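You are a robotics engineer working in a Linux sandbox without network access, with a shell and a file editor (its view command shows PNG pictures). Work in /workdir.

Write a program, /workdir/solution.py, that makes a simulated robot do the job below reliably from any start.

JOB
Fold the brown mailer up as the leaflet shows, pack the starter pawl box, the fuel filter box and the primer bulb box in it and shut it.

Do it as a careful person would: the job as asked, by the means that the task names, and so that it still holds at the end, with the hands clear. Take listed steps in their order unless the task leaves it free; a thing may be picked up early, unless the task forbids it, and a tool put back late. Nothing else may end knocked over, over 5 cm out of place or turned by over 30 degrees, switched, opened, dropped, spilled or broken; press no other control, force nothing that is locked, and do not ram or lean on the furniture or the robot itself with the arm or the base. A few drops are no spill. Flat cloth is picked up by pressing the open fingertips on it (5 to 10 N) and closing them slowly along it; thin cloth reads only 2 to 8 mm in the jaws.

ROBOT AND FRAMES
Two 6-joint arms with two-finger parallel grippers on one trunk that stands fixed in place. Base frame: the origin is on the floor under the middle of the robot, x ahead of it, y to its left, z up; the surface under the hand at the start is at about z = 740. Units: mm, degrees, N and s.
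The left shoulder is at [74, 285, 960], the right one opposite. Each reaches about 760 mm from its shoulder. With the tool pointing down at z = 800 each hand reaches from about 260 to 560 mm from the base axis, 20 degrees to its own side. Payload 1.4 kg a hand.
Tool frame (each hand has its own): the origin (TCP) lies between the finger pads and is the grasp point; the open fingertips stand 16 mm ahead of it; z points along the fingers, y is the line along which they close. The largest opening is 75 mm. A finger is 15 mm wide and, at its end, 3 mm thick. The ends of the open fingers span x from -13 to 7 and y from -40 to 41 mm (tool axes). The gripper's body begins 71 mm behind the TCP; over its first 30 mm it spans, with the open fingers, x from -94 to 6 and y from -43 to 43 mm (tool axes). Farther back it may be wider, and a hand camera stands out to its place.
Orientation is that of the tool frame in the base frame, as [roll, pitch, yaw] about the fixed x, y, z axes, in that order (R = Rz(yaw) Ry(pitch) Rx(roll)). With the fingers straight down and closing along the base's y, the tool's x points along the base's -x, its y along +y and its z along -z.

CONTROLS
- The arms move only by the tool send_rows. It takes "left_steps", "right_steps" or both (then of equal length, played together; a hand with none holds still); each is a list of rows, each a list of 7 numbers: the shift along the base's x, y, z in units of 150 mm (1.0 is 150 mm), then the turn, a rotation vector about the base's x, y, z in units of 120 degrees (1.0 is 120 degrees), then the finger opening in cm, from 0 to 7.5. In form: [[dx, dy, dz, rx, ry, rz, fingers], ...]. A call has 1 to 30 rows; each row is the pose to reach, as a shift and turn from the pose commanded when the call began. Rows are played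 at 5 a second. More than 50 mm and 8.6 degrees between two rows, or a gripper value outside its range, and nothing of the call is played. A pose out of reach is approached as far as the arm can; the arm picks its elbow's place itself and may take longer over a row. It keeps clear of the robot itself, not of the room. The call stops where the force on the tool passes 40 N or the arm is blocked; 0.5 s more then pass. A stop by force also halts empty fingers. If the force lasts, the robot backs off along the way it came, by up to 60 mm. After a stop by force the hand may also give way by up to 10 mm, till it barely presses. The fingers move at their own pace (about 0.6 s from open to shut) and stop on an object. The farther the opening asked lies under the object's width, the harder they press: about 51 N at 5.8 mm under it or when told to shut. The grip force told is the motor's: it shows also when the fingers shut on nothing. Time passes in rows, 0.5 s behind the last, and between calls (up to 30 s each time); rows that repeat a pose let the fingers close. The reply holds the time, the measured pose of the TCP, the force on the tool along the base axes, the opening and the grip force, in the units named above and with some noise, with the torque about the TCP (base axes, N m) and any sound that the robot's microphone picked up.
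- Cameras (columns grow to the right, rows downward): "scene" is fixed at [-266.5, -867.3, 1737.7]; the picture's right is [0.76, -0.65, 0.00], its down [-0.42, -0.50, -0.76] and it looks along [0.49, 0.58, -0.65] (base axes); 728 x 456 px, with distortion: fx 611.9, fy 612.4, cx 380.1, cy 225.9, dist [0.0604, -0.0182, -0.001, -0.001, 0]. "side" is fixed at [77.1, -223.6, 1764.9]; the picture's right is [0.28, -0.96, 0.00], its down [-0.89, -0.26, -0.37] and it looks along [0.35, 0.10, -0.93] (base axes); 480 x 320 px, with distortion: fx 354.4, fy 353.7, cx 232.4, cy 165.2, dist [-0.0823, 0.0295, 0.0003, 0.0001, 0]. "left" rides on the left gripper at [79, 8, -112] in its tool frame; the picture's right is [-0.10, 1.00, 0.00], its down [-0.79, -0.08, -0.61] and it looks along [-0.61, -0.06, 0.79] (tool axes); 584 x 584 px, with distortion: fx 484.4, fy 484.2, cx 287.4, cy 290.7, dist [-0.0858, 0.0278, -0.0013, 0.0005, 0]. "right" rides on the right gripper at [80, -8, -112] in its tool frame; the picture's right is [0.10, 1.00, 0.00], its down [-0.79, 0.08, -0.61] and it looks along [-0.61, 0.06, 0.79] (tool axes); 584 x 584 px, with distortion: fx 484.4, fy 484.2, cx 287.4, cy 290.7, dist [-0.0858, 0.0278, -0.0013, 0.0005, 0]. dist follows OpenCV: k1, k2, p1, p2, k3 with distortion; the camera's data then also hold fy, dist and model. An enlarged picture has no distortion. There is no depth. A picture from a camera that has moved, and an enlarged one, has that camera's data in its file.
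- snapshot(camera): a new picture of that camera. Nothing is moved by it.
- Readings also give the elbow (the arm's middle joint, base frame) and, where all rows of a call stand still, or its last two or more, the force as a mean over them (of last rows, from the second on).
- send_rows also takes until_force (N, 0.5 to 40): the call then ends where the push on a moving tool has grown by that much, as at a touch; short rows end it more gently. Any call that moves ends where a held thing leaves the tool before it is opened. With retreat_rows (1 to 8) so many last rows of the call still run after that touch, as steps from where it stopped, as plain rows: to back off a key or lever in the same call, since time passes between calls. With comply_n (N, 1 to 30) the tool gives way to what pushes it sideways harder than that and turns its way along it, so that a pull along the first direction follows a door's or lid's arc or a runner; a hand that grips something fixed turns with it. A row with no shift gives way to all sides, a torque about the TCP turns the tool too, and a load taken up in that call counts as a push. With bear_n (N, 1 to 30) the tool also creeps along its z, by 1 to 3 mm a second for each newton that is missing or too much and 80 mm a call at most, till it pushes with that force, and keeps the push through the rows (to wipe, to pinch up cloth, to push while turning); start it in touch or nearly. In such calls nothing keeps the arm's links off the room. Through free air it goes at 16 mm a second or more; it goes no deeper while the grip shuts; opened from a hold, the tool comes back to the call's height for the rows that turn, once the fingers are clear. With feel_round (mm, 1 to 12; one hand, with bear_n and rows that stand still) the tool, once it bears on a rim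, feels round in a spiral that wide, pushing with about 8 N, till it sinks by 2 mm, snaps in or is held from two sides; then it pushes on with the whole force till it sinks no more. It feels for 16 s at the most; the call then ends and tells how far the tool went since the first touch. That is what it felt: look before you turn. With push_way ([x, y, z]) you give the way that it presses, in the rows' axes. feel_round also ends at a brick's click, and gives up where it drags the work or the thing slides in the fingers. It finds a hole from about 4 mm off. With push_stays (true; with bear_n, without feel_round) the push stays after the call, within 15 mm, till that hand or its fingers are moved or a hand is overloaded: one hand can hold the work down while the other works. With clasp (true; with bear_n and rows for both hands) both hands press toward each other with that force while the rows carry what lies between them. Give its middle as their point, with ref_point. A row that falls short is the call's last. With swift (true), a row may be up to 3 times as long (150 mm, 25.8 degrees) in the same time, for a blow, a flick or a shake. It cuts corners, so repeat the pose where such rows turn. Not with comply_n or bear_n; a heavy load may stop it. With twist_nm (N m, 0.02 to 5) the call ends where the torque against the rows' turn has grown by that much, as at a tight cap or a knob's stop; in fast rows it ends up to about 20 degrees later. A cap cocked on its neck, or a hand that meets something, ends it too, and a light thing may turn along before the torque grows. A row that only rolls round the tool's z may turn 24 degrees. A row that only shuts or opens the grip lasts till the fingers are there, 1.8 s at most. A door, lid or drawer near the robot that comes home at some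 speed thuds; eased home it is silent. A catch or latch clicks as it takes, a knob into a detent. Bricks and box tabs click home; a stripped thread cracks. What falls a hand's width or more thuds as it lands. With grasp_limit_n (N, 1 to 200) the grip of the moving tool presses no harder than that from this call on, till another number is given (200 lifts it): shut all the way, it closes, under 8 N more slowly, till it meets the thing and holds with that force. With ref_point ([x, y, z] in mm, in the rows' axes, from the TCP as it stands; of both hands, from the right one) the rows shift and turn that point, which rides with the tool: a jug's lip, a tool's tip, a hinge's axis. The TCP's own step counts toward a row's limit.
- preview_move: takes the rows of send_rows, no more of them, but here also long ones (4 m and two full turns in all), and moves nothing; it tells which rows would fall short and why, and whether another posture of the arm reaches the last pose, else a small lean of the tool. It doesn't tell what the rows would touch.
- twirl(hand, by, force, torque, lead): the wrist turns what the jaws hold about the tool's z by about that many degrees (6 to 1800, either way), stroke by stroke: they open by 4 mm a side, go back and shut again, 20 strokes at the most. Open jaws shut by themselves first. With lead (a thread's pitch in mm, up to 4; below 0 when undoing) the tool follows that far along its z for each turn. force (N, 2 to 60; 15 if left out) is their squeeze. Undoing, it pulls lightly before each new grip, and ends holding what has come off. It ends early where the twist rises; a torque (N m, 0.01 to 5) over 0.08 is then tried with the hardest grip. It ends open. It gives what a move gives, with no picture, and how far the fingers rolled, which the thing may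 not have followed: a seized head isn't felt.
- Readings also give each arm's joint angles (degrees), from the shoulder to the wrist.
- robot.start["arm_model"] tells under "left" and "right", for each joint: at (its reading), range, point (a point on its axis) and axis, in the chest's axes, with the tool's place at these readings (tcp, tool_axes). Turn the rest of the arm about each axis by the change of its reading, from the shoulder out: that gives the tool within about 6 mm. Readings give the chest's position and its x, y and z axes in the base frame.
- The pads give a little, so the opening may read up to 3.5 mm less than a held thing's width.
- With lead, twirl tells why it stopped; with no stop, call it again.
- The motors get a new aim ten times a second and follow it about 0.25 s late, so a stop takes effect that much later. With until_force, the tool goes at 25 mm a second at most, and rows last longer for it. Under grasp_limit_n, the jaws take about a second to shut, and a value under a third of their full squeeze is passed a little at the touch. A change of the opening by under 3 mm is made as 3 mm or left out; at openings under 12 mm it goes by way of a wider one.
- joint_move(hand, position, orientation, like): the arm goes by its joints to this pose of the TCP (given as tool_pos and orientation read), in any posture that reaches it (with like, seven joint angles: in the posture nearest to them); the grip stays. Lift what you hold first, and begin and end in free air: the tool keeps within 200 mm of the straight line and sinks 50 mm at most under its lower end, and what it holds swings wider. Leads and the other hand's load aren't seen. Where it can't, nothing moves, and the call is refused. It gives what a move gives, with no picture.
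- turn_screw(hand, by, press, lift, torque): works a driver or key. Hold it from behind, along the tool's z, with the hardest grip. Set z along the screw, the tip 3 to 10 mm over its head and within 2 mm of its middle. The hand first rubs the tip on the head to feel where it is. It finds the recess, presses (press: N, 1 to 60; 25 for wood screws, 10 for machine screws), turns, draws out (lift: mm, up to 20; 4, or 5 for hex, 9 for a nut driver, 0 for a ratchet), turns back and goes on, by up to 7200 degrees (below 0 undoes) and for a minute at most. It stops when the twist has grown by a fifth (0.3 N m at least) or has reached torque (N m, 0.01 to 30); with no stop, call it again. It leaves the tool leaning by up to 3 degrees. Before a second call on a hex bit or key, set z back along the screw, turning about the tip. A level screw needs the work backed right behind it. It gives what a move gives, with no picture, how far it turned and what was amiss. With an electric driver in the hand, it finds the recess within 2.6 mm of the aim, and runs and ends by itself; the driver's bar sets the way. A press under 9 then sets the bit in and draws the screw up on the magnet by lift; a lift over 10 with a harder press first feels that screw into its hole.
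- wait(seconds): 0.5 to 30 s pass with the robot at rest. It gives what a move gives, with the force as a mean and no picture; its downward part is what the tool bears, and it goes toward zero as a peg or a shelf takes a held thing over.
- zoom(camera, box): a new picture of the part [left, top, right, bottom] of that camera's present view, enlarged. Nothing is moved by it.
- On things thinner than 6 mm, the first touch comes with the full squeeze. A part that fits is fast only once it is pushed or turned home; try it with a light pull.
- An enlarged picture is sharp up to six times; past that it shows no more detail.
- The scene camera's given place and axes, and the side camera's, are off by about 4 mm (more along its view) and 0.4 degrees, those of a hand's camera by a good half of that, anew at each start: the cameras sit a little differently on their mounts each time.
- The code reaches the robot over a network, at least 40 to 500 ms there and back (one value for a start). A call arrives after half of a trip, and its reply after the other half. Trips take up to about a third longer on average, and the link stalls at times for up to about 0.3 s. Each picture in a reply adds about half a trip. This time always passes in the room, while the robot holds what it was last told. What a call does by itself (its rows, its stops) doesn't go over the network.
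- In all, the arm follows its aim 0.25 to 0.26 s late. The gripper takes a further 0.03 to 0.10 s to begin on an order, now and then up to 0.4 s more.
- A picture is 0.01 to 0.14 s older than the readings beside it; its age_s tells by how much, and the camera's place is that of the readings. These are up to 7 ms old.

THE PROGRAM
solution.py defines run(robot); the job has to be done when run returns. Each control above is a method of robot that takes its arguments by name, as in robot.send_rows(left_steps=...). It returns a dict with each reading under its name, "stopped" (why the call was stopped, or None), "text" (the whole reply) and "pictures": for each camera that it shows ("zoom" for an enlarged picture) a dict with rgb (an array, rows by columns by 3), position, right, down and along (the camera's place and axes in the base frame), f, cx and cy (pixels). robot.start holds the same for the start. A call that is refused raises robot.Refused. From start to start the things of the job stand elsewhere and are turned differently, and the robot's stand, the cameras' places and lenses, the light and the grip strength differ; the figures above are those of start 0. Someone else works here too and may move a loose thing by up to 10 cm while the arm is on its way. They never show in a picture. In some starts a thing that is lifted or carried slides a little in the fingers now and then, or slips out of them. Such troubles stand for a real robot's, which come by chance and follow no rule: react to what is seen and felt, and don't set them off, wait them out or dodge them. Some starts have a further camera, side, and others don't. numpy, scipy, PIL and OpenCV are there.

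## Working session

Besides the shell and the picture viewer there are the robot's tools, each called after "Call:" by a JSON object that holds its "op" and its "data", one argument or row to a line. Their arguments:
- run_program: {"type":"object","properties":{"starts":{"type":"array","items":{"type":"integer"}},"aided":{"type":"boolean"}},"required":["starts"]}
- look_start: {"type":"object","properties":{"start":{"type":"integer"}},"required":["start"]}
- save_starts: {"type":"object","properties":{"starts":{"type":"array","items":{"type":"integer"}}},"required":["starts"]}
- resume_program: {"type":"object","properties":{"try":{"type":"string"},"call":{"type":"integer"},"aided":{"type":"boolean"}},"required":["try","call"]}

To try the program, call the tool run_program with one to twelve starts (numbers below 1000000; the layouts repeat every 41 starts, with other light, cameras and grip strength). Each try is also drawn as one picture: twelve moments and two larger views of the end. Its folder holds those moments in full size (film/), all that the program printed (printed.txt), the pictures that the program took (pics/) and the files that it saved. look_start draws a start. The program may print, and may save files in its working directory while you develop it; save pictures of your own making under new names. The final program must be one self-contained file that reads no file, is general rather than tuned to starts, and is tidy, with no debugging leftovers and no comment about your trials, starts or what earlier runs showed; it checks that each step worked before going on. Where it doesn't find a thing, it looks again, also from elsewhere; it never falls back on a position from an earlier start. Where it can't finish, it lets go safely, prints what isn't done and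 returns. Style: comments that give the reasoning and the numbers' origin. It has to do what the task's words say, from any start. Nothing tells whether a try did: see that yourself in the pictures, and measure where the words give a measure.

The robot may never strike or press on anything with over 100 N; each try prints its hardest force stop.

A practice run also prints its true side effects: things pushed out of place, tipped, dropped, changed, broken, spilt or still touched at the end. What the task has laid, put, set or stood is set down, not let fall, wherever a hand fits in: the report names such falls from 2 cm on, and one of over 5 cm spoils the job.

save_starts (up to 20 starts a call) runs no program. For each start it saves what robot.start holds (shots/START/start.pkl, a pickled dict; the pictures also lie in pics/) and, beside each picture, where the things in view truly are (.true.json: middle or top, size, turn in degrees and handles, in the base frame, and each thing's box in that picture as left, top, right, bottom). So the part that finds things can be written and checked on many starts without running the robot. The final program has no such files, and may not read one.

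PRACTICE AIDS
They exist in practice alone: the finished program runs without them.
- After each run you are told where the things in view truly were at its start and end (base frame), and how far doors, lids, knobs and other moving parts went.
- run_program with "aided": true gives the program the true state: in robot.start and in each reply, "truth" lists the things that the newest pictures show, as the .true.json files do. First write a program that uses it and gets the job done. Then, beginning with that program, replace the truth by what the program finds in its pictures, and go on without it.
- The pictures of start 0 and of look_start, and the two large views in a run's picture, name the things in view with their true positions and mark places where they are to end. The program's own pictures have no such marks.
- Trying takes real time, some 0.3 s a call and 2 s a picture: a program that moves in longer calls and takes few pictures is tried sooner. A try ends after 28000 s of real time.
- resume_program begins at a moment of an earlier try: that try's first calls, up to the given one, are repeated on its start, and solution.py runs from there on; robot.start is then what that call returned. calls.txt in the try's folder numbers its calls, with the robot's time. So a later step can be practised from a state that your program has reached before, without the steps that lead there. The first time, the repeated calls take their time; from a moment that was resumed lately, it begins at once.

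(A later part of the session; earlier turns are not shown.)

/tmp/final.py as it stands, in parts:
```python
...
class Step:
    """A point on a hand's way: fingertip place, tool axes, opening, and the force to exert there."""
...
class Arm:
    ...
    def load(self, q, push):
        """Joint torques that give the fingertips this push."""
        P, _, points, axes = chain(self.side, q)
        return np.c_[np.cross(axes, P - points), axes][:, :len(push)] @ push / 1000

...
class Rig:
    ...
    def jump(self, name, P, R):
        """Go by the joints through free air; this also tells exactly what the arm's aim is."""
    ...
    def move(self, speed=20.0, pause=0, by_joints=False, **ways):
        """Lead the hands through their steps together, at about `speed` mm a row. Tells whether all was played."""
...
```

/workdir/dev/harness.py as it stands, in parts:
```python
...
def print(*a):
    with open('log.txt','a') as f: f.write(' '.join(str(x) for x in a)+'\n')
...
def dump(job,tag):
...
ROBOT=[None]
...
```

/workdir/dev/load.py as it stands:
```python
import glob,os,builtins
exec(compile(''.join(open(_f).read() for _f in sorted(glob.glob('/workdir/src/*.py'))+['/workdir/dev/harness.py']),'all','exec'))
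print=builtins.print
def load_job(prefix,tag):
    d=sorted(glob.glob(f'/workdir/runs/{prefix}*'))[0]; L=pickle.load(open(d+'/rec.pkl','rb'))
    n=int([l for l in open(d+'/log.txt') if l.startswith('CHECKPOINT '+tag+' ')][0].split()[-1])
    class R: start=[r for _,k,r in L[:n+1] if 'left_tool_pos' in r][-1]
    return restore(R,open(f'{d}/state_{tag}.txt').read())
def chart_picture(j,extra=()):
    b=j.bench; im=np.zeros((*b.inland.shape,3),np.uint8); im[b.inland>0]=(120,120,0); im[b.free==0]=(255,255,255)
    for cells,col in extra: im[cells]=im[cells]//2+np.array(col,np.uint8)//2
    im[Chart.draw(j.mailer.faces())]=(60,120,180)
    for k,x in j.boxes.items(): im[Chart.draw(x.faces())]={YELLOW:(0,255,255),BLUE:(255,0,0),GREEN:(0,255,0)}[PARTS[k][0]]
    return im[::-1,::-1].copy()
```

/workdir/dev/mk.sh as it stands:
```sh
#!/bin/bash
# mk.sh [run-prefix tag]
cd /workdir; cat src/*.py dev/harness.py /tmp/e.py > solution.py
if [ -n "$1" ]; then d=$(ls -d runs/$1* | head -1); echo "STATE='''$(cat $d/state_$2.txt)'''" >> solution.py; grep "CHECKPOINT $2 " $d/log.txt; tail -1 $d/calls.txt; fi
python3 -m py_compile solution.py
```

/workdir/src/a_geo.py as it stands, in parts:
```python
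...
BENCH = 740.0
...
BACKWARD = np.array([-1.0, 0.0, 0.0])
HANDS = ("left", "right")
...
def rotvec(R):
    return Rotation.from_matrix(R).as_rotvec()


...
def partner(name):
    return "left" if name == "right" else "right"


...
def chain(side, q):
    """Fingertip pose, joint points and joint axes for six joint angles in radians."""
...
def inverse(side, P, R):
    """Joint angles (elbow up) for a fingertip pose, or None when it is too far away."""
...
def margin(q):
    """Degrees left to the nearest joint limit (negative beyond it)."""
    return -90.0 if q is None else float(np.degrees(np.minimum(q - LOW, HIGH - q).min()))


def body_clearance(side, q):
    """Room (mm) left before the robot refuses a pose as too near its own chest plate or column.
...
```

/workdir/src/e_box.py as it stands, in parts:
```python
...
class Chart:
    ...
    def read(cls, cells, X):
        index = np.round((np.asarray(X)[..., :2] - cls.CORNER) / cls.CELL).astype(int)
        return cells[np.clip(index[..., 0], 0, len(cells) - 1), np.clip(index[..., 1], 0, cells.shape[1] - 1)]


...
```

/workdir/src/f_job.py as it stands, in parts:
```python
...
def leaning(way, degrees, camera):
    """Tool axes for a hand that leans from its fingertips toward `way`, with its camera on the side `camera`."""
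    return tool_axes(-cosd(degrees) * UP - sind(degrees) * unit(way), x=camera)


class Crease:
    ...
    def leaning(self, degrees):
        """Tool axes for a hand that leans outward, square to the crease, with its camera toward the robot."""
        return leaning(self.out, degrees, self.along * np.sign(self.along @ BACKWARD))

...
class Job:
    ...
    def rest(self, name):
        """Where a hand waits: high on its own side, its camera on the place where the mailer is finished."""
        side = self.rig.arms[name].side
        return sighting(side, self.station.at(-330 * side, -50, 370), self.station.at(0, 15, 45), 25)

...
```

Call:
{"op": "run_program", "data": {
  "starts": [28,26,20,22],
  "aided": true
}}

```text
start 28: the program ran to its end; ended at 53 s after 35 calls; force stops 0; side effects: none; picture: runs/093_start28/film.png
truly, at the start (base frame, mm): brown mailer middle [441.0, -163.0, 741.0], turned -83.0 degrees; starter pawl box middle [514.0, 80.0, 751.0], turned 106.0 degrees; brown mailer inside top [445.0, -163.0, 743.0], turned -83.0 degrees; fuel filter box middle [642.0, 49.0, 752.0], turned 28.0 degrees; primer bulb box middle [411.0, -485.0, 750.0], turned 43.0 degrees; brown mailer right front ear middle [370.0, -293.0, 741.0], turned to -0.0 degrees (shut 90.0, open 0.0); brown mailer front wall middle [354.0, -174.0, 741.0], turned to 0.0 degrees (shut 90.0, open 0.0); brown mailer right outer wall middle [458.0, -292.0, 741.0], turned to -0.0 degrees (shut 90.0, open 0.0); brown mailer right wall top middle [462.0, -327.0, 741.0], turned to 0.0 degrees (shut 90.0, open 0.0); brown mailer right inner wall middle [466.0, -361.0, 741.0], turned to 0.0 degrees (shut 90.0, open 0.0); brown mailer left front ear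 middle [340.0, -55.0, 741.0], turned to -0.0 degrees (shut 90.0, open 0.0); brown mailer right back ear middle [542.0, -271.0, 741.0], turned to 0.0 degrees (shut 90.0, open 0.0); brown mailer back wall middle [528.0, -152.0, 741.0], turned to -0.0 degrees (shut 90.0, open 0.0); brown mailer left outer wall middle [424.0, -34.0, 741.0], turned to -0.0 degrees (shut 90.0, open 0.0); brown mailer left wall top middle [420.0, 0.0, 741.0], turned to 0.0 degrees (shut 90.0, open 0.0); brown mailer left back ear middle [512.0, -33.0, 741.0], turned to 0.0 degrees (shut 90.0, open 0.0)
truly, at the end (base frame, mm): brown mailer middle [441.0, -163.0, 741.0], turned -83.0 degrees; starter pawl box middle [514.0, 80.0, 751.0], turned 106.0 degrees; brown mailer inside top [445.0, -163.0, 743.0], turned -83.0 degrees; fuel filter box middle [642.0, 49.0, 752.0], turned 28.0 degrees; primer bulb box middle [411.0, -485.0, 750.0], turned 43.0 degrees; brown mailer front wall middle [354.0, -174.0, 741.0], turned to 0.0 degrees (shut 90.0, open 0.0); brown mailer right front ear middle [370.0, -293.0, 741.0], turned to -0.0 degrees (shut 90.0, open 0.0); brown mailer left front ear middle [340.0, -55.0, 741.0], turned to -0.0 degrees (shut 90.0, open 0.0); brown mailer right outer wall middle [458.0, -292.0, 741.0], turned to -0.0 degrees (shut 90.0, open 0.0); brown mailer right wall top middle [462.0, -327.0, 741.0], turned to 0.0 degrees (shut 90.0, open 0.0); brown mailer left outer wall middle [424.0, -34.0, 741.0], turned to -0.0 degrees (shut 90.0, open 0.0); brown mailer right inner wall middle [466.0, -361.0, 741.0], turned to 0.0 degrees (shut 90.0, open 0.0); brown mailer left wall top middle [420.0, 0.0, 741.0], turned to 0.0 degrees (shut 90.0, open 0.0); brown mailer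 back wall middle [528.0, -152.0, 741.0], turned to -0.0 degrees (shut 90.0, open 0.0); brown mailer right back ear middle [542.0, -271.0, 741.0], turned to 0.0 degrees (shut 90.0, open 0.0); brown mailer left inner wall middle [415.0, 34.0, 741.0], turned to 0.0 degrees (shut 90.0, open 0.0)
truly, parts that move: brown mailer right front ear turns from 90 (shut) to 0 (open) degrees: -0 at the start, -0 to -0 on the way, -0 at the end; brown mailer front wall turns from 90 (shut) to 0 (open) degrees: 0 at the start, 0 to 0 on the way, 0 at the end; brown mailer right outer wall turns from 90 (shut) to 0 (open) degrees: -0 at the start, -0 to -0 on the way, -0 at the end; brown mailer right wall top turns from 90 (shut) to 0 (open) degrees: 0 at the start, 0 to 0 on the way, 0 at the end; brown mailer right inner wall turns from 90 (shut) to 0 (open) degrees: 0 at the start, 0 to 0 on the way, 0 at the end; brown mailer left front ear turns from 90 (shut) to 0 (open) degrees: -0 at the start, -0 to -0 on the way, -0 at the end; brown mailer right back ear turns from 90 (shut) to 0 (open) degrees: 0 at the start, 0 to 0 on the way, 0 at the end; brown mailer back wall turns from 90 (shut) to 0 (open) degrees: -0 at the start, -0 to -0 on the way, -0 at the end

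start 26: the program ran to its end; ended at 748 s after 372 calls; force stops 0; side effects: none; picture: runs/093_start26/film.png
truly, at the start (base frame, mm): brown mailer middle [413.0, 51.0, 741.0], turned -138.0 degrees; starter pawl box middle [355.0, 261.0, 751.0], turned 170.0 degrees; brown mailer inside top [416.0, 48.0, 743.0], turned -138.0 degrees; fuel filter box middle [674.0, 373.0, 752.0], turned -7.0 degrees; primer bulb box middle [376.0, -422.0, 750.0], turned -6.0 degrees; brown mailer right inner wall middle [265.0, -82.0, 741.0], turned to 0.0 degrees (shut 90.0, open 0.0); brown mailer right wall top middle [290.0, -59.0, 741.0], turned to 0.0 degrees (shut 90.0, open 0.0); brown mailer right outer wall middle [316.0, -36.0, 741.0], turned to -0.0 degrees (shut 90.0, open 0.0); brown mailer front wall middle [354.0, 117.0, 741.0], turned to 0.0 degrees (shut 90.0, open 0.0); brown mailer right back ear middle [382.0, -93.0, 741.0], turned to 0.0 degrees (shut 90.0, open 0.0); brown mailer right front ear middle [266.0, 35.0, 741.0], turned to -0.0 degrees (shut 90.0, open 0.0); brown mailer left front ear middle [444.0, 196.0, 741.0], turned to -0.0 degrees (shut 90.0, open 0.0); brown mailer right lid wing middle [448.0, -152.0, 741.0], turned to 0.0 degrees (shut 90.0, open 0.0); brown mailer back wall middle [472.0, -14.0, 741.0], turned to -0.0 degrees (shut 90.0, open 0.0); brown mailer left outer wall middle [509.0, 138.0, 741.0], turned to -0.0 degrees (shut 90.0, open 0.0); brown mailer left wall top middle [535.0, 162.0, 741.0], turned to 0.0 degrees (shut 90.0, open 0.0)
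truly, at the end (base frame, mm): brown mailer middle [399.0, -3.0, 741.0], turned -91.0 degrees; starter pawl box middle [415.0, 371.0, 751.0], turned 152.0 degrees; brown mailer inside top [403.0, -3.0, 743.0], turned -91.0 degrees; fuel filter box middle [674.0, 373.0, 752.0], turned -7.0 degrees; primer bulb box middle [371.0, -480.0, 750.0], turned 10.0 degrees; brown mailer right lid wing middle [453.0, -114.0, 860.0], turned to 1.2 degrees (shut 90.0, open 0.0); brown mailer left lid wing middle [457.0, 106.0, 860.0], turned to 0.1 degrees (shut 90.0, open 0.0); brown mailer tuck flap middle [454.0, -4.0, 942.0], turned to -1.3 degrees (shut 90.0, open 0.0); brown mailer right wall top middle [398.0, -98.0, 805.0], turned to 89.6 degrees (shut 90.0, open 0.0); brown mailer left wall top middle [401.0, 92.0, 804.0], turned to 91.4 degrees (shut 90.0, open 0.0); brown mailer right outer wall middle [398.0, -102.0, 773.0], turned to 89.6 degrees (shut 90.0, open 0.0); brown mailer right front ear middle [367.0, -98.0, 771.0], turned to 89.5 degrees (shut 90.0, open 0.0); brown mailer left outer wall middle [401.0, 95.0, 773.0], turned to 89.6 degrees (shut 90.0, open 0.0); brown mailer right inner wall middle [398.0, -94.0, 774.0], turned to 89.7 degrees (shut 90.0, open 0.0); brown mailer left front ear middle [369.0, 93.0, 771.0], turned to 89.5 degrees (shut 90.0, open 0.0); brown mailer lid middle [455.0, -4.0, 859.0], turned to 2.0 degrees (shut 90.0, open 0.0)
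truly, parts that move: brown mailer right inner wall turns from 90 (shut) to 0 (open) degrees: 0 at the start, 0 to 110.5 on the way, 89.7 at the end; brown mailer right wall top turns from 90 (shut) to 0 (open) degrees: 0 at the start, 0 to 97.4 on the way, 89.6 at the end; brown mailer right outer wall turns from 90 (shut) to 0 (open) degrees: -0 at the start, -0 to 90.4 on the way, 89.6 at the end; brown mailer front wall turns from 90 (shut) to 0 (open) degrees: 0 at the start, 0 to 148.6 on the way, 90.4 at the end; brown mailer right back ear turns from 90 (shut) to 0 (open) degrees: 0 at the start, -22.8 to 153.2 on the way, 89.5 at the end; brown mailer right front ear turns from 90 (shut) to 0 (open) degrees: -0 at the start, -28.5 to 168.3 on the way, 89.5 at the end; brown mailer left front ear turns from 90 (shut) to 0 (open) degrees: -0 at the start, -28.5 to 171.2 on the way, 89.5 at the end; brown mailer right lid wing turns from 90 (shut) to 0 (open) degrees: 0 at the start, 0 to 1.2 on the way, 1.2 at the end

start 20: the program ran to its end; ended at 876 s after 406 calls; force stops 0; side effects: none; picture: runs/093_start20/film.png
truly, at the start (base frame, mm): brown mailer middle [447.0, -167.0, 741.0], turned 172.0 degrees; starter pawl box middle [395.0, 119.0, 751.0], turned 118.0 degrees; brown mailer inside top [446.0, -171.0, 743.0], turned 172.0 degrees; fuel filter box middle [551.0, 95.0, 752.0], turned 163.0 degrees; primer bulb box middle [370.0, -514.0, 750.0], turned -154.0 degrees; brown mailer right front ear middle [340.0, -65.0, 741.0], turned to -0.0 degrees (shut 90.0, open 0.0); brown mailer right lid wing middle [313.0, -325.0, 741.0], turned to 0.0 degrees (shut 90.0, open 0.0); brown mailer right back ear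 middle [316.0, -237.0, 741.0], turned to 0.0 degrees (shut 90.0, open 0.0); brown mailer right inner wall middle [249.0, -140.0, 741.0], turned to -0.0 degrees (shut 90.0, open 0.0); brown mailer right wall top middle [283.0, -144.0, 741.0], turned to -0.0 degrees (shut 90.0, open 0.0); brown mailer right outer wall middle [318.0, -149.0, 741.0], turned to -0.0 degrees (shut 90.0, open 0.0); brown mailer lid middle [422.0, -340.0, 741.0], turned to -0.0 degrees (shut 90.0, open 0.0); brown mailer back wall middle [434.0, -255.0, 741.0], turned to -0.0 degrees (shut 90.0, open 0.0); brown mailer tuck flap middle [411.0, -422.0, 741.0], turned to -0.0 degrees (shut 90.0, open 0.0); brown mailer front wall middle [459.0, -80.0, 741.0], turned to 0.0 degrees (shut 90.0, open 0.0); brown mailer left lid wing middle [532.0, -356.0, 741.0], turned to 0.0 degrees (shut 90.0, open 0.0)
truly, at the end (base frame, mm): brown mailer middle [381.0, -3.0, 741.0], turned -91.0 degrees; starter pawl box middle [371.0, 364.0, 751.0], turned 172.0 degrees; brown mailer inside top [385.0, -3.0, 743.0], turned -91.0 degrees; fuel filter box middle [555.0, 351.0, 752.0], turned 146.0 degrees; primer bulb box middle [370.0, -514.0, 750.0], turned -154.0 degrees; brown mailer left lid wing middle [438.0, 106.0, 860.0], turned to 0.0 degrees (shut 90.0, open 0.0); brown mailer right lid wing middle [435.0, -114.0, 860.0], turned to 1.3 degrees (shut 90.0, open 0.0); brown mailer tuck flap middle [435.0, -4.0, 942.0], turned to -1.2 degrees (shut 90.0, open 0.0); brown mailer left wall top middle [382.0, 92.0, 804.0], turned to 93.3 degrees (shut 90.0, open 0.0); brown mailer right wall top middle [380.0, -99.0, 804.0], turned to 92.5 degrees (shut 90.0, open 0.0); brown mailer left outer wall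 middle [382.0, 95.0, 773.0], turned to 89.6 degrees (shut 90.0, open 0.0); brown mailer right outer wall middle [380.0, -102.0, 773.0], turned to 89.6 degrees (shut 90.0, open 0.0); brown mailer left front ear middle [351.0, 92.0, 771.0], turned to 89.5 degrees (shut 90.0, open 0.0); brown mailer left inner wall middle [382.0, 88.0, 773.0], turned to 86.0 degrees (shut 90.0, open 0.0); brown mailer lid middle [437.0, -4.0, 859.0], turned to 2.3 degrees (shut 90.0, open 0.0); brown mailer right front ear middle [349.0, -98.0, 771.0], turned to 89.5 degrees (shut 90.0, open 0.0)
truly, parts that move: brown mailer right front ear turns from 90 (shut) to 0 (open) degrees: -0 at the start, -30.6 to 169.7 on the way, 89.5 at the end; brown mailer right lid wing turns from 90 (shut) to 0 (open) degrees: 0 at the start, 0 to 1.3 on the way, 1.3 at the end; brown mailer right back ear turns from 90 (shut) to 0 (open) degrees: 0 at the start, -23.9 to 149 on the way, 89.5 at the end; brown mailer right inner wall turns from 90 (shut) to 0 (open) degrees: -0 at the start, -0 to 110.4 on the way, 86.8 at the end; brown mailer right wall top turns from 90 (shut) to 0 (open) degrees: -0 at the start, -0 to 98.1 on the way, 92.5 at the end; brown mailer right outer wall turns from 90 (shut) to 0 (open) degrees: -0 at the start, -0 to 90.4 on the way, 89.6 at the end; brown mailer lid turns from 90 (shut) to 0 (open) degrees: -0 at the start, -4.4 to 19.3 on the way, 2.3 at the end; brown mailer back wall turns from 90 (shut) to 0 (open) degrees: -0 at the start, -0 to 146.3 on the way, 89.4 at the end

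start 22: the program ran to its end; ended at 763 s after 397 calls; force stops 0; side effects: none; picture: runs/093_start22/film.png
truly, at the start (base frame, mm): brown mailer middle [413.0, -93.0, 741.0], turned -156.0 degrees; starter pawl box middle [347.0, 91.0, 751.0], turned -45.0 degrees; brown mailer inside top [414.0, -97.0, 743.0], turned -156.0 degrees; fuel filter box middle [471.0, 148.0, 752.0], turned 35.0 degrees; primer bulb box middle [267.0, -400.0, 750.0], turned 157.0 degrees; brown mailer right wall top middle [262.0, -159.0, 741.0], turned to 0.0 degrees (shut 90.0, open 0.0); brown mailer right outer wall middle [293.0, -145.0, 741.0], turned to -0.0 degrees (shut 90.0, open 0.0); brown mailer front wall middle [377.0, -12.0, 741.0], turned to 0.0 degrees (shut 90.0, open 0.0); brown mailer right inner wall middle [230.0, -173.0, 741.0], turned to 0.0 degrees (shut 90.0, open 0.0); brown mailer right back ear middle [337.0, -220.0, 741.0], turned to 0.0 degrees (shut 90.0, open 0.0); brown mailer right front ear middle [268.0, -62.0, 741.0], turned to -0.0 degrees (shut 90.0, open 0.0); brown mailer left front ear middle [488.0, 35.0, 741.0], turned to -0.0 degrees (shut 90.0, open 0.0); brown mailer right lid wing middle [382.0, -297.0, 741.0], turned to 0.0 degrees (shut 90.0, open 0.0); brown mailer back wall middle [448.0, -174.0, 741.0], turned to -0.0 degrees (shut 90.0, open 0.0); brown mailer lid middle [483.0, -253.0, 741.0], turned to -0.0 degrees (shut 90.0, open 0.0); brown mailer left outer wall middle [532.0, -41.0, 741.0], turned to -0.0 degrees (shut 90.0, open 0.0)
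truly, at the end (base frame, mm): brown mailer middle [383.0, 0.0, 741.0], turned -90.0 degrees; starter pawl box middle [613.0, 246.0, 751.0], turned -25.0 degrees; brown mailer inside top [387.0, 0.0, 743.0], turned -90.0 degrees; fuel filter box middle [424.0, 382.0, 752.0], turned 52.0 degrees; primer bulb box middle [318.0, -493.0, 750.0], turned 104.0 degrees; brown mailer right lid wing middle [439.0, -110.0, 860.0], turned to 1.2 degrees (shut 90.0, open 0.0); brown mailer left lid wing middle [440.0, 110.0, 860.0], turned to -0.8 degrees (shut 90.0, open 0.0); brown mailer tuck flap middle [440.0, 0.0, 942.0], turned to -1.3 degrees (shut 90.0, open 0.0); brown mailer left wall top middle [383.0, 95.0, 805.0], turned to 88.5 degrees (shut 90.0, open 0.0); brown mailer right wall top middle [383.0, -95.0, 805.0], turned to 88.6 degrees (shut 90.0, open 0.0); brown mailer left outer wall middle [383.0, 99.0, 773.0], turned to 89.6 degrees (shut 90.0, open 0.0); brown mailer right outer wall middle [383.0, -98.0, 773.0], turned to 89.6 degrees (shut 90.0, open 0.0); brown mailer left front ear middle [352.0, 95.0, 771.0], turned to 89.5 degrees (shut 90.0, open 0.0); brown mailer left inner wall middle [383.0, 92.0, 774.0], turned to 90.8 degrees (shut 90.0, open 0.0); brown mailer right front ear middle [352.0, -95.0, 771.0], turned to 89.5 degrees (shut 90.0, open 0.0); brown mailer right inner wall middle [383.0, -91.0, 774.0], turned to 90.7 degrees (shut 90.0, open 0.0)
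truly, parts that move: brown mailer right wall top turns from 90 (shut) to 0 (open) degrees: 0 at the start, 0 to 98.4 on the way, 88.6 at the end; brown mailer right outer wall turns from 90 (shut) to 0 (open) degrees: -0 at the start, -0 to 90.4 on the way, 89.6 at the end; brown mailer front wall turns from 90 (shut) to 0 (open) degrees: 0 at the start, 0 to 150.2 on the way, 90.7 at the end; brown mailer right inner wall turns from 90 (shut) to 0 (open) degrees: 0 at the start, 0 to 110 on the way, 90.7 at the end; brown mailer right back ear turns from 90 (shut) to 0 (open) degrees: 0 at the start, -26.4 to 152.2 on the way, 89.5 at the end; brown mailer right front ear turns from 90 (shut) to 0 (open) degrees: -0 at the start, -34.6 to 168.9 on the way, 89.5 at the end; brown mailer left front ear turns from 90 (shut) to 0 (open) degrees: -0 at the start, -34.6 to 163.9 on the way, 89.5 at the end; brown mailer right lid wing turns from 90 (shut) to 0 (open) degrees: 0 at the start, -0.9 to 1.3 on the way, 1.2 at the end
```

```bash
cd /workdir; cut -c1-200 runs/093_start28/log.txt; python3 - <<'E'
import pickle,numpy as np
np.set_printoptions(precision=1,suppress=True,linewidth=200)
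L=pickle.load(open('/workdir/runs/093_start28/rec.pkl','rb'))
for i in range(28,len(L)):
    n,k,r=L[i]
    if n=='send_rows':
        print(i,n,{h:len(v) for h,v in k.items()}, r['left_joint angles'],r['right_joint angles'],r['left_tool_pos'],r['right_tool_pos'])
        print('   ',[l for l in r['text'].split('\n') if 'reach' in l or 'short' in l])
E
```

```text
STAGE 0 finding the mailer and the boxes clock 0.0
calibrated [ 442.2 -165.5  277.1] 7 1.2
travel left 0.0 1 [230.5 101.4]
travel left 0.0 1 [101.6  61.2]
travel left 0.0 1 [61.2 72.8]
travel left 0.0 1 [72.8 60.1]
travel left 0.0 3 [60.1 35.4]
travel left 0.0 2 [35.4 53.5]
While finding the mailer and the boxes: a move fell short.
While finding the mailer and the boxes: a move fell short.
While finding the mailer and the boxes: a move fell short.
FAILED 0 finding the mailer and the boxes
28 send_rows {'left_steps': 13} [30.7, 40.5, 0.0, 86.2, 43.2, 79.6, 34.5] [12.1, 7.5, 0.0, 83.8, 80.6, 70.4, -65.0] [400.6, 33.9, 826.3] [366.0, -216.0, 1031.7]
    []
30 send_rows {'left_steps': 30} [75.2, 24.7, 0.0, 100.5, 37.1, 114.2, -70.3] [12.1, 7.5, 0.0, 83.8, 80.6, 70.4, -65.0] [268.7, -73.5, 904.3] [366.1, -216.0, 1031.8]
    []
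31 send_rows {'left_steps': 9} [70.7, 63.5, 0.0, 54.0, 41.1, 113.5, -80.0] [12.0, 7.5, 0.0, 83.8, 80.6, 70.4, -65.0] [348.2, -203.5, 819.7] [366.2, -216.1, 1031.8]
    []
33 send_rows {'left_steps': 13} [76.3, 60.8, 0.0, 61.5, 38.8, 115.9, -75.1] [12.0, 7.5, 0.0, 83.8, 80.6, 70.4, -65.0] [296.5, -203.5, 810.7] [366.2, -216.1, 1031.9]
    ["left hand out of reach, approached as far as the arm can: row 2 (row 2: the arm would meet the robot's body; short by 10.0 mm and 0.0 degrees)"]
34 send_rows {'left_steps': 8} [76.3, 60.8, 0.0, 61.5, 38.8, 115.8, -75.1] [12.0, 7.6, 0.0, 83.8, 80.6, 70.4, -65.0] [296.4, -203.6, 810.8] [366.2, -216.1, 1031.9]
    ["left hand out of reach, approached as far as the arm can: row 1 (row 1: the arm would meet the robot's body; short by 27.0 mm and 2.0 degrees)"]
35 send_rows {'left_steps': 8} [76.3, 60.8, 0.0, 61.5, 38.8, 115.8, -75.1] [12.0, 7.6, 0.0, 83.8, 80.6, 70.4, -65.0] [296.5, -203.6, 810.9] [366.2, -216.1, 1031.9]
    ["left hand out of reach, approached as far as the arm can: row 1 (row 1: the arm would meet the robot's body; short by 28.0 mm and 2.0 degrees)"]
```

```bash
cd /workdir; ls dev; python3 - <<'E'
import sys; sys.path.insert(0,'/tmp'); from final import *
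np.set_printoptions(precision=0,suppress=True,linewidth=200)
a=[76.3, 60.8, 0.0, 61.5, 38.8, 115.9, -75.1]; s=1
q=np.radians([-s*a[0],a[1],a[3],a[4],s*(a[5]-90),-s*a[6]])
P,R,pts,ax=chain(1,q); print(P,pts,body_clearance(1,q)); print('cam',P+R@[90,10,-139],'body',P+R@[-44,0,-100],P+R@[-94,43,-87],P+R@[-94,-43,-87], 'motor',pts[4]+74*ax[4])
a=[12.0, 7.5, 0.0, 83.8, 80.6, 70.4, -65.0]; s=-1
q=np.radians([-s*a[0],a[1],a[3],a[4],s*(a[5]-90),-s*a[6]]); print(chain(-1,q)[2])
E
ls runs/093_start28/film
```

```text
apex.py
cal.pkl
cal1.py
cal2.py
cal3.py
cal4.py
clear.py
common.py
dry.py
e_roll.py
e_scoop.py
evalfit.py
extreme.py
final.py
geo.py
harness.py
kin.py
kp.py
kp2.py
l2.sh
lag.py
lay.py
lg.sh
lib0.py
load.py
mk.sh
mont.py
moves.py
nud.py
obs.py
plot.py
rect.png
scan.py
show.sh
vis.py
xrange.py
[ 305. -206.  797.] [[  60.  300.  960.]
 [  65.  281.  960.]
 [ 119.   57. 1089.]
 [ 176. -176. 1009.]
 [ 182. -199.  939.]
 [ 182. -199.  939.]] 42.28706635342941
cam [ 308. -138.  948.] body [ 222. -214.  869.] [ 210. -279.  860.] [ 172. -211.  824.] motor [ 198. -267.  963.]
[[  60. -300.  960.]
 [  80. -296.  960.]
 [ 113. -289. 1222.]
 [ 354. -237. 1276.]
 [ 364. -235. 1203.]
 [ 364. -235. 1203.]]
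00_0s.png
01_6s.png
02_13s.png
03_13s.png
04_19s.png
05_20s.png
06_29s.png
07_36s.png
08_48s.png
09_48s.png
10_53s.png
11_53s.png
```

```bash
cd /workdir; head -c 1500 dev/clear.py; echo; grep -l preview_move runs/*/solution.py | head; for d in $(grep -l preview_move runs/*/solution.py | tail -1); do grep -n -B12 -A12 "preview_move(" $d | tail -40 | cut -c1-220; done
```

```text
exec(open('/workdir/dev/load.py').read())
def _box(x,y,z,d=5):
    g=np.stack(np.meshgrid(*[np.linspace(a,b,max(2,int(abs(b-a)/d)+1)) for a,b in (x,y,z)],indexing='ij'),-1)
    m=np.zeros(g.shape[:3],bool); m[[0,-1]]=1; m[:,[0,-1]]=1; m[:,:,[0,-1]]=1; return g[m]
def _cyl(a,b,r):
    a,b=np.array(a,float),np.array(b,float); w=unit(b-a); e=unit(cross(w,[.3,.5,.8])); f=cross(w,e); t=np.radians(np.arange(0,360,15))
    ring=np.cos(t)[:,None]*e+np.sin(t)[:,None]*f
    return np.vstack([p+r*ring for p in np.linspace(a,b,int(np.linalg.norm(b-a)/6)+2)]+[p+k*r*ring for p in(a,b) for k in(0,.35,.7)])
def _finger():
    out=[]
    for z in np.arange(0,73.1,2):
        lo=np.interp(z,[0,21,40,51,59,63,73],[-6,-23,-41,-56,-76,-96,-96]); th=np.interp(z,[0,20,60,73],[3,6.5,25,26])
        out.append(_box((lo,7),(0,th),(-z,-z),4))
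    return np.vstack(out)
FG=_finger()
def hand_points(side,op):
    parts={'f+':FG+[0,op/2,0],'f-':(FG+[0,op/2,0])*[1,-1,1],'rack':_box((-96,8),(-max(40,op/2+26),max(40,op/2+26)),(-86,-74)),'rail':_box((-94,7),(-43,43),(-98,-84)),
      'motor':np.vstack([_cyl((-44,0,-98),(-44,0,-212),29),_box((-95,-73),(-15,15),(-122,-98))]),'cam':np.vstack([_box((73,99),(8*side-13,8*side+13),(-150,-124)),_cyl((-15,0,-135),(80,8*side,-135),5)])}
    return parts
def arm_points(name,P,R,op):
    side=1 if name=='left' else -1; q=inverse(side,np.asarray(P,float),R); parts={k:P+v@R.T for k,v in hand_points(side,op).items()}
    if q is not None:
        _,_,p,a=chain(side,q); parts
runs/004_start12/solution.py
runs/029_start2/solution.py
runs/030_start2/solution.py
runs/031_start2/solution.py
runs/032_start2/solution.py
runs/033_start2/solution.py
runs/034_start2/solution.py
runs/035_start2/solution.py
runs/036_start2/solution.py
runs/037_start2/solution.py
```

```bash
cd /workdir; for d in $(grep -l preview_move runs/*/solution.py); do echo $d $(grep -c "preview_move(" $d); done | tr '\n' ' '; for r in 029 030; do awk '/^def experiment/{p=1} p' runs/${r}_start2/solution.py | cut -c1-220 | head -30; ls runs/${r}_start2; done
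```

```text
runs/004_start12/solution.py 1 runs/029_start2/solution.py 1 runs/030_start2/solution.py 0 runs/031_start2/solution.py 0 runs/032_start2/solution.py 0 runs/033_start2/solution.py 1 runs/034_start2/solution.py 0 runs/035_start2/solution.py 0 runs/036_start2/solution.py 0 runs/037_start2/solution.py 0 runs/038_start2/solution.py 0 runs/039_start2/solution.py 0 runs/040_start2/solution.py 0 runs/041_start2/solution.py 0 runs/042_start2/solution.py 0 runs/043_start2/solution.py 0 runs/044_start2/solution.py 0 runs/045_start2/solution.py 0 runs/046_start2/solution.py 0 runs/047_start2/solution.py 0 runs/048_start2/solution.py 0 runs/049_start2/solution.py 0 runs/050_start2/solution.py 0 runs/051_start2/solution.py 0 runs/052_start2/solution.py 0 runs/053_start2/solution.py 0 runs/054_start2/solution.py 0 runs/055_start2/solution.py 0 runs/056_start2/solution.py 0 runs/057_start2/solution.py 0 runs/058_start2/solution.py 0 runs/059_start2/solution.py 0 runs/060_start2/solution.py 0 runs/061_start2/solution.py 0 runs/062_start2/solution.py 0 runs/063_start2/solution.py 0 runs/064_start2/solution.py 0 runs/065_start2/solution.py 0 runs/066_start2/solution.py 0 runs/067_start2/solution.py 0 runs/068_start2/solution.py 0 runs/069_start2/solution.py 0 runs/070_start2/solution.py 0 runs/071_start2/solution.py 0 runs/072_start2/solution.py 0 runs/073_start2/solution.py 0 runs/074_start2/solution.py 0 runs/075_start2/solution.py 0 runs/076_start2/solution.py 0 runs/077_start2/solution.py 0 runs/078_start2/solution.py 0 runs/079_start2/solution.py 0 runs/080_start2/solution.py 0 runs/082_start41/solution.py 0 runs/082_start42/solution.py 0 runs/082_start44/solution.py 0 runs/082_start45/solution.py 0 runs/082_start46/solution.py 0 runs/082_start47/solution.py 0 runs/082_start48/solution.py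 0 runs/082_start49/solution.py 0 runs/082_start50/solution.py 0 runs/082_start51/solution.py 0 runs/082_start52/solution.py 0 runs/082_start53/solution.py 0 runs/083_start41/solution.py 0 runs/083_start44/solution.py 0 runs/083_start48/solution.py 0 runs/083_start51/solution.py 0 runs/084_start44/solution.py 0 runs/085_start41/solution.py 0 runs/086_start41/solution.py 0 runs/087_start42/solution.py 0 runs/087_start43/solution.py 0 runs/087_start45/solution.py 0 runs/087_start46/solution.py 0 runs/087_start47/solution.py 0 runs/087_start49/solution.py 0 runs/087_start51/solution.py 0 runs/087_start52/solution.py 0 runs/088_start42/solution.py 0 runs/088_start43/solution.py 0 runs/088_start44/solution.py 0 runs/088_start46/solution.py 0 runs/088_start47/solution.py 0 runs/088_start48/solution.py 0 runs/088_start49/solution.py 0 runs/088_start50/solution.py 0 runs/088_start51/solution.py 0 runs/088_start53/solution.py 0 runs/089_start43/solution.py 0 runs/089_start46/solution.py 0 runs/089_start47/solution.py 0 runs/089_start48/solution.py 0 runs/089_start52/solution.py 0 runs/089_start54/solution.py 0 runs/089_start55/solution.py 0 runs/089_start56/solution.py 0 runs/089_start57/solution.py 0 runs/089_start58/solution.py 0 runs/090_start48/solution.py 0 runs/090_start52/solution.py 0 runs/090_start54/solution.py 0 runs/090_start56/solution.py 0 runs/090_start59/solution.py 0 runs/090_start60/solution.py 0 runs/091_start82/solution.py 0 runs/091_start83/solution.py 0 runs/091_start84/solution.py 0 runs/091_start85/solution.py 0 runs/091_start86/solution.py 0 runs/091_start87/solution.py 0 runs/091_start88/solution.py 0 runs/091_start89/solution.py 0 runs/091_start90/solution.py 0 runs/091_start91/solution.py 0 runs/092_start20/solution.py 0 runs/092_start21/solution.py 0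 runs/092_start22/solution.py 0 runs/092_start23/solution.py 0 runs/092_start24/solution.py 0 runs/092_start25/solution.py 0 runs/092_start26/solution.py 0 runs/092_start27/solution.py 0 runs/092_start28/solution.py 0 runs/092_start29/solution.py 0 runs/093_start20/solution.py 0 runs/093_start22/solution.py 0 runs/093_start26/solution.py 0 runs/093_start28/solution.py 0 calls.txt
film
film.png
keep.pkl
log.txt
printed.txt
solution.py
calls.txt
film
film.png
log.txt
pics
printed.txt
solution.py
```

```bash
cd /workdir; grep -B16 -A10 "preview_move(" runs/029_start2/solution.py | cut -c1-240; python3 -c "
import pickle; k=pickle.load(open('runs/029_start2/keep.pkl','rb')); print(type(k),len(k),k[0])" | cut -c1-500
```

```text
        a=g.arms[H]; s=a.side
        g.move(**{H:Step([430,200*s,BENCH+120],leaning(BACKWARD,0,BACKWARD))},by_joints=True,speed=40)
        P0,R0=chain(s,a.aim)[:2]; T0=P0-16*R0[:,2]; n=0
        while n<(110 if H=='right' else 40):
            lean=rnd.uniform(0,65); az=np.radians(rnd.uniform(-130,130)); cam=np.radians(rnd.uniform(-100,100))
            R=leaning([-np.cos(az),np.sin(az),0],lean,[-np.cos(cam),np.sin(cam),0])
            y=s*rnd.uniform(-120,560); z=BENCH+rnd.uniform(-60,130)
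            xs=np.arange(450,160,-10.); 
            ok=[margin(inverse(s,np.array([x,y,z]),R))>2 for x in xs]
            if not any(ok[:8]): continue
            i=ok.index(True); k=i
            while k<len(xs) and ok[k]: k+=1
            xs=xs[i:k]
            if len(xs)<12: continue
            rows=[[*((np.array([x,y,z])-16*R[:,2]-T0)/150).tolist(),*(np.degrees(rotvec(R@R0.T))/120).tolist(),7.0] for x in xs]
            n+=1
            try: t=robot.preview_move(**{H+'_steps':rows})['text']
            except robot.Refused as e: t='REF '+str(e)
            out.append((H,R,y,z,xs,t))
            if n<4: print(t[:700])
        j.park(H)
    pickle.dump(out,open('keep.pkl','wb'))
STATE='''c%03fc|4U(|HtiH$dW`^S}dhx7t&mb%93QMq-<FZ;mDE_$&!#QjwMUBtVQ-EF~=H3_C)q$&t51czteWt(|yaipXYvF&u{*4&RjF!@64IG-t+m+T$k%)AydbQz9eT1zb~nt-g%5KsS?@{|JTOM6obErBK9R!$A9%Dw?P}C?J%moWCk{twx5f9$t;Xb?7mkzXk&@-C9^WHG{&H)eaURijEphL#J=Q~Xd`2bZ<VO<m
<class 'list'> 150 ('left', array([[-0.9598016 , -0.27800725,  0.03863765],
       [-0.26402624,  0.84754899, -0.46038119],
       [ 0.09524201, -0.45207596, -0.88688009]]), 253.72370761768047, 685.236231516183, array([450., 440., 430., 420., 410., 400., 390., 380., 370., 360., 350.,
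       340., 330., 320., 310., 300., 290., 280., 270., 260., 250., 240.,
       230., 220., 210., 200., 190., 180., 170.]), "left hand would fall short: row 20, 21, 22, 23, 24, 25, 26, 27, 28, 29 (row 20: the arm would meet the robot's body; short by 10.0 mm and 0.0 degrees; no clear posture reaches the last pose from here)")
```

```bash
cd /workdir; cat > /tmp/e.py <<'E'
def experiment(robot,j,g,m):
    ROBOT[0]=robot; rnd=np.random.default_rng(3); out=[]
    for H in HANDS: g.jump(H,j.rest(H).P,j.rest(H).R)
    for H in HANDS:
        a=g.arms[H]; s=a.side; o=partner(H)
        g.jump(o,np.array([300,-s*560,BENCH+250.]),leaning(BACKWARD,0,BACKWARD))
        g.move(**{H:Step([430,100*s,BENCH+150],leaning(BACKWARD,0,BACKWARD))},by_joints=True,speed=40)
        P0,R0=chain(s,a.aim)[:2]; T0=P0-16*R0[:,2]; n=0
        while n<120:
            lean=rnd.uniform(0,65); az=np.radians(rnd.uniform(-130,130)); cam=np.radians(rnd.uniform(-130,130))
            R=leaning([-np.cos(az),np.sin(az),0],lean,[-np.cos(cam),np.sin(cam),0])
            y=s*rnd.uniform(-330,120); z=BENCH+rnd.uniform(0,300)
            xs=np.arange(440,150,-10.); 
            ok=[margin(inverse(s,np.array([x,y,z]),R))>2 for x in xs]
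            if not any(ok[:12]): continue
            i=ok.index(True); k=i
            while k<len(xs) and ok[k]: k+=1
            xs=xs[i:k]
            if len(xs)<10: continue
            rows=[[*((np.array([x,y,z])-16*R[:,2]-T0)/150).tolist(),*(np.degrees(rotvec(R@R0.T))/120).tolist(),7.0] for x in xs]
            n+=1
            try: t=robot.preview_move(**{H+'_steps':rows})['text']
            except robot.Refused as e: t='REF '+str(e)
            out.append((H,R,y,z,xs,t))
        for h in (H,o): g.jump(h,j.rest(h).P,j.rest(h).R)
    pickle.dump(out,open('keep.pkl','wb'))
E
dev/mk.sh
```

```text
(no output)
```

Call:
{"op": "run_program", "data": {
  "starts": [28],
  "aided": true
}}

```text
start 28: the program ran to its end; ended at 43 s after 250 calls; force stops 0; side effects: none; picture: runs/094_start28/film.png
truly, at the start (base frame, mm): brown mailer middle [441.0, -163.0, 741.0], turned -83.0 degrees; starter pawl box middle [514.0, 80.0, 751.0], turned 106.0 degrees; brown mailer inside top [445.0, -163.0, 743.0], turned -83.0 degrees; fuel filter box middle [642.0, 49.0, 752.0], turned 28.0 degrees; primer bulb box middle [411.0, -485.0, 750.0], turned 43.0 degrees; brown mailer right front ear middle [370.0, -293.0, 741.0], turned to -0.0 degrees (shut 90.0, open 0.0); brown mailer front wall middle [354.0, -174.0, 741.0], turned to 0.0 degrees (shut 90.0, open 0.0); brown mailer right outer wall middle [458.0, -292.0, 741.0], turned to -0.0 degrees (shut 90.0, open 0.0); brown mailer right wall top middle [462.0, -327.0, 741.0], turned to 0.0 degrees (shut 90.0, open 0.0); brown mailer right inner wall middle [466.0, -361.0, 741.0], turned to 0.0 degrees (shut 90.0, open 0.0); brown mailer left front ear middle [340.0, -55.0,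 741.0], turned to -0.0 degrees (shut 90.0, open 0.0); brown mailer right back ear middle [542.0, -271.0, 741.0], turned to 0.0 degrees (shut 90.0, open 0.0); brown mailer back wall middle [528.0, -152.0, 741.0], turned to -0.0 degrees (shut 90.0, open 0.0); brown mailer left outer wall middle [424.0, -34.0, 741.0], turned to -0.0 degrees (shut 90.0, open 0.0); brown mailer left wall top middle [420.0, 0.0, 741.0], turned to 0.0 degrees (shut 90.0, open 0.0); brown mailer left back ear middle [512.0, -33.0, 741.0], turned to 0.0 degrees (shut 90.0, open 0.0)
truly, at the end (base frame, mm): brown mailer middle [441.0, -163.0, 741.0], turned -83.0 degrees; starter pawl box middle [514.0, 80.0, 751.0], turned 106.0 degrees; brown mailer inside top [445.0, -163.0, 743.0], turned -83.0 degrees; fuel filter box middle [642.0, 49.0, 752.0], turned 28.0 degrees; primer bulb box middle [411.0, -485.0, 750.0], turned 43.0 degrees; brown mailer front wall middle [354.0, -174.0, 741.0], turned to 0.0 degrees (shut 90.0, open 0.0); brown mailer right front ear middle [370.0, -293.0, 741.0], turned to -0.0 degrees (shut 90.0, open 0.0); brown mailer right outer wall middle [458.0, -292.0, 741.0], turned to -0.0 degrees (shut 90.0, open 0.0); brown mailer right wall top middle [462.0, -327.0, 741.0], turned to 0.0 degrees (shut 90.0, open 0.0); brown mailer left front ear middle [340.0, -55.0, 741.0], turned to -0.0 degrees (shut 90.0, open 0.0); brown mailer back wall middle [528.0, -152.0, 741.0], turned to -0.0 degrees (shut 90.0, open 0.0); brown mailer right inner wall middle [466.0, -361.0, 741.0], turned to 0.0 degrees (shut 90.0, open 0.0); brown mailer right back ear middle [542.0, -271.0, 741.0], turned to 0.0 degrees (shut 90.0, open 0.0); brown mailer left inner wall middle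 [415.0, 34.0, 741.0], turned to 0.0 degrees (shut 90.0, open 0.0); brown mailer left outer wall middle [424.0, -34.0, 741.0], turned to -0.0 degrees (shut 90.0, open 0.0); brown mailer left wall top middle [420.0, 0.0, 741.0], turned to 0.0 degrees (shut 90.0, open 0.0)
truly, parts that move: brown mailer right front ear turns from 90 (shut) to 0 (open) degrees: -0 at the start, -0 to -0 on the way, -0 at the end; brown mailer front wall turns from 90 (shut) to 0 (open) degrees: 0 at the start, 0 to 0 on the way, 0 at the end; brown mailer right outer wall turns from 90 (shut) to 0 (open) degrees: -0 at the start, -0 to -0 on the way, -0 at the end; brown mailer right wall top turns from 90 (shut) to 0 (open) degrees: 0 at the start, 0 to 0 on the way, 0 at the end; brown mailer right inner wall turns from 90 (shut) to 0 (open) degrees: 0 at the start, 0 to 0 on the way, 0 at the end; brown mailer left front ear turns from 90 (shut) to 0 (open) degrees: -0 at the start, -0 to -0 on the way, -0 at the end; brown mailer right back ear turns from 90 (shut) to 0 (open) degrees: 0 at the start, 0 to 0 on the way, 0 at the end; brown mailer back wall turns from 90 (shut) to 0 (open) degrees: -0 at the start, -0 to -0 on the way, -0 at the end
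```

```bash
cd /workdir; cat runs/094_start28/log.txt 2>/dev/null| tail -3; cat > dev/bodyfit.py <<'E'
import sys,pickle,re; sys.path.insert(0,'/tmp'); from final import *
np.set_printoptions(precision=0,suppress=True,linewidth=200)
D=[]; other=0
for f in ('029_start2','094_start28'):
  for H,R,y,z,xs,t in pickle.load(open(f'/workdir/runs/{f}/keep.pkl','rb')):
    s=1 if H=='left' else -1
    m=re.search(r'\(row (\d+): ([^;]*)',t)
    if m and 'body' not in m[2]: other+=1; k=int(m[1])-1; D.append((s,[inverse(s,np.array([x,y,z]),R) for x in xs[:k]],None,m[2])); continue
    k=int(m[1])-1 if m else len(xs)
    D.append((s,[inverse(s,np.array([x,y,z]),R) for x in xs[:k]],inverse(s,np.array([xs[k],y,z]),R) if m else None,''))
if __name__=='__main__':
  print(len(D),other,{d[3] for d in D})
  c=np.array([body_clearance(s,b) for s,ok,b,_ in D if b is not None]); print(len(c),np.percentile(c,[0,10,50,75,90,100]))
  n=0
  for s,ok,b,_ in D:
    if b is not None and body_clearance(s,b)>12:
        P,R,p,a=chain(s,b); n+=1
        if n<22: print(s,len(ok),round(body_clearance(s,b)),np.degrees(b),'elb',p[2]*[1,s,1],'kn',p[3]*[1,s,1],'wr',p[4]*[1,s,1],'cam',(P+R@[90,10*s,-139])*[1,s,1])
  print(n)
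E
python3 dev/bodyfit.py
```

```text
390 6 {'', 'joint 4 at its end (1 is at the shoulder)', 'the arm would meet the other arm'}
239 [-78. -12.  -7.  -4.  -1.  46.]
1 15 21 [-72.  22. 137. -17.  30.  53.] elb [  96.  188. 1205.] kn [ 140.   49. 1000.] wr [154.   6. 941.] cam [247. 107. 913.]
1 17 33 [-60.  26. 118.  35.   5.  69.] elb [ 130.  181. 1196.] kn [ 226.   17. 1031.] wr [227.  16. 957.] cam [321. 116. 926.]
1 19 19 [-44.  24. 155. -41. -36.  59.] elb [ 153.  210. 1200.] kn [199. 165. 957.] wr [234. 131. 902.] cam [302. 164. 782.]
-1 18 25 [ 56.  28. 123.  33.  -4. -65.] elb [ 141.  181. 1193.] kn [ 237.   39. 1009.] wr [234.  43. 935.] cam [313. 156. 903.]
-1 14 24 [ 75.  56.  67.  26. -14. -47.] elb [ 121.   68. 1106.] kn [ 181. -162. 1023.] wr [ 191. -199.  959.] cam [ 284. -109.  903.]
-1 17 27 [ 63.  31. 121.  12.  -3. -63.] elb [ 130.  161. 1187.] kn [205.  11. 998.] wr [214.  -7. 927.] cam [309.  84. 877.]
-1 16 29 [ 48.   9. 153.  -6.   1. -70.] elb [ 101.  255. 1221.] kn [ 190.  155. 1007.] wr [210. 132. 940.] cam [296. 229. 883.]
-1 25 46 [ 93.  47.  60.  58. -53. -23.] elb [  48.   86. 1139.] kn [  34. -165. 1124.] wr [  33. -184. 1052.] cam [ 111.  -67. 1046.]
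8
```

```bash
cd /workdir; cat > /tmp/f.py <<'E'
import sys; sys.path.insert(0,'/workdir/dev'); from bodyfit import *
def clr(side,q,x):
    P,R,points,_=chain(side,q)
    balls=np.array([[90,10*side,-139,48],[-12,45,-72,59],[-12,-45,-72,59],[0,37,-13,47],[0,-37,-13,47],[x[0],x[1],x[2],x[3]],[x[0],-x[1],x[2],x[3]]])
    centres,radii=np.vstack([P+balls[:,:3]@R.T,points[[4,3,2]]]),np.r_[balls[:,3],69,82,x[4]]
    return min((np.linalg.norm(np.maximum(np.maximum(low-centres,centres-high),0),axis=1)-radii).min() for low,high in np.array([[[-200,-416,814],[130,416,840]],[[-200,-40,0],[5,40,2000]]]))
def res(x):
    r=[]
    for s,ok,b,_ in D:
        r.append(max(0,clr(s,b,x)) if b is not None else 0); r.append(min(0,clr(s,ok[-1],x)) if ok else 0)
    return np.array(r)
for x0 in ([-76,45,-72,59,70],[-76,30,-90,50,90]):
    f=least_squares(res,x0,diff_step=.01,max_nfev=15); r=res(f.x); print(f.x,np.sort(r)[-8:],np.sort(r)[:14])
r=res([0,0,-72,0,0]); print(np.sort(r)[-8:],np.sort(r)[:14])
a=[76.3, 60.8, 0.0, 61.5, 38.8, 115.9, -75.1]; s=1
q=np.radians([-s*a[0],a[1],a[3],a[4],s*(a[5]-90),-s*a[6]]); print(clr(1,q,f.x))
E
python3 /tmp/f.py
```

```text
[-89.  80. -87.  20.  67.] [0. 1. 1. 1. 1. 2. 2. 4.] [-66. -63. -53. -48. -45. -36. -35. -34. -26. -23. -21. -18. -18. -15.]
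[-89.  80. -87.  20.  67.] [0. 1. 1. 1. 1. 2. 2. 4.] [-66. -63. -53. -48. -45. -36. -35. -34. -26. -23. -21. -18. -18. -15.]
[19. 21. 24. 25. 27. 29. 33. 46.] [-66. -63. -53. -48. -45. -36. -35. -34. -26. -23. -21. -18. -18. -15.]
10.732958011641305
```

```bash
cd /workdir; cat > /tmp/f2.py <<'E'
exec(open('/tmp/f.py').read().split('def res')[0])
import glob
x=[-89,80,-87,20,67]; out=[]
for d in sorted(glob.glob('/workdir/runs/09[013]_*')):
    try: L=pickle.load(open(d+'/rec.pkl','rb'))
    except Exception: continue
    for i,(n,k,r) in enumerate(L):
        if n!='send_rows': continue
        for H,s in (('left',1),('right',-1)):
            if H+'_steps' not in k: continue
            a=r[H+'_joint angles']; q=np.radians([-s*a[0],a[1],a[3],a[4],s*(a[5]-90),-s*a[6]])
            o,nw=body_clearance(s,q),clr(s,q,x)
            if nw<o-1 and nw<30: out.append((round(nw),round(o),d[-11:],i,H,round(r[H+'_opening'])))
print(len(out),sorted(out)[:25])
E
python3 /tmp/f2.py
```

```text
4 [(10, 42, '093_start28', 33, 'left', 75), (10, 42, '093_start28', 34, 'left', 75), (10, 42, '093_start28', 35, 'left', 75), (12, 23, '093_start20', 31, 'left', 75)]
```

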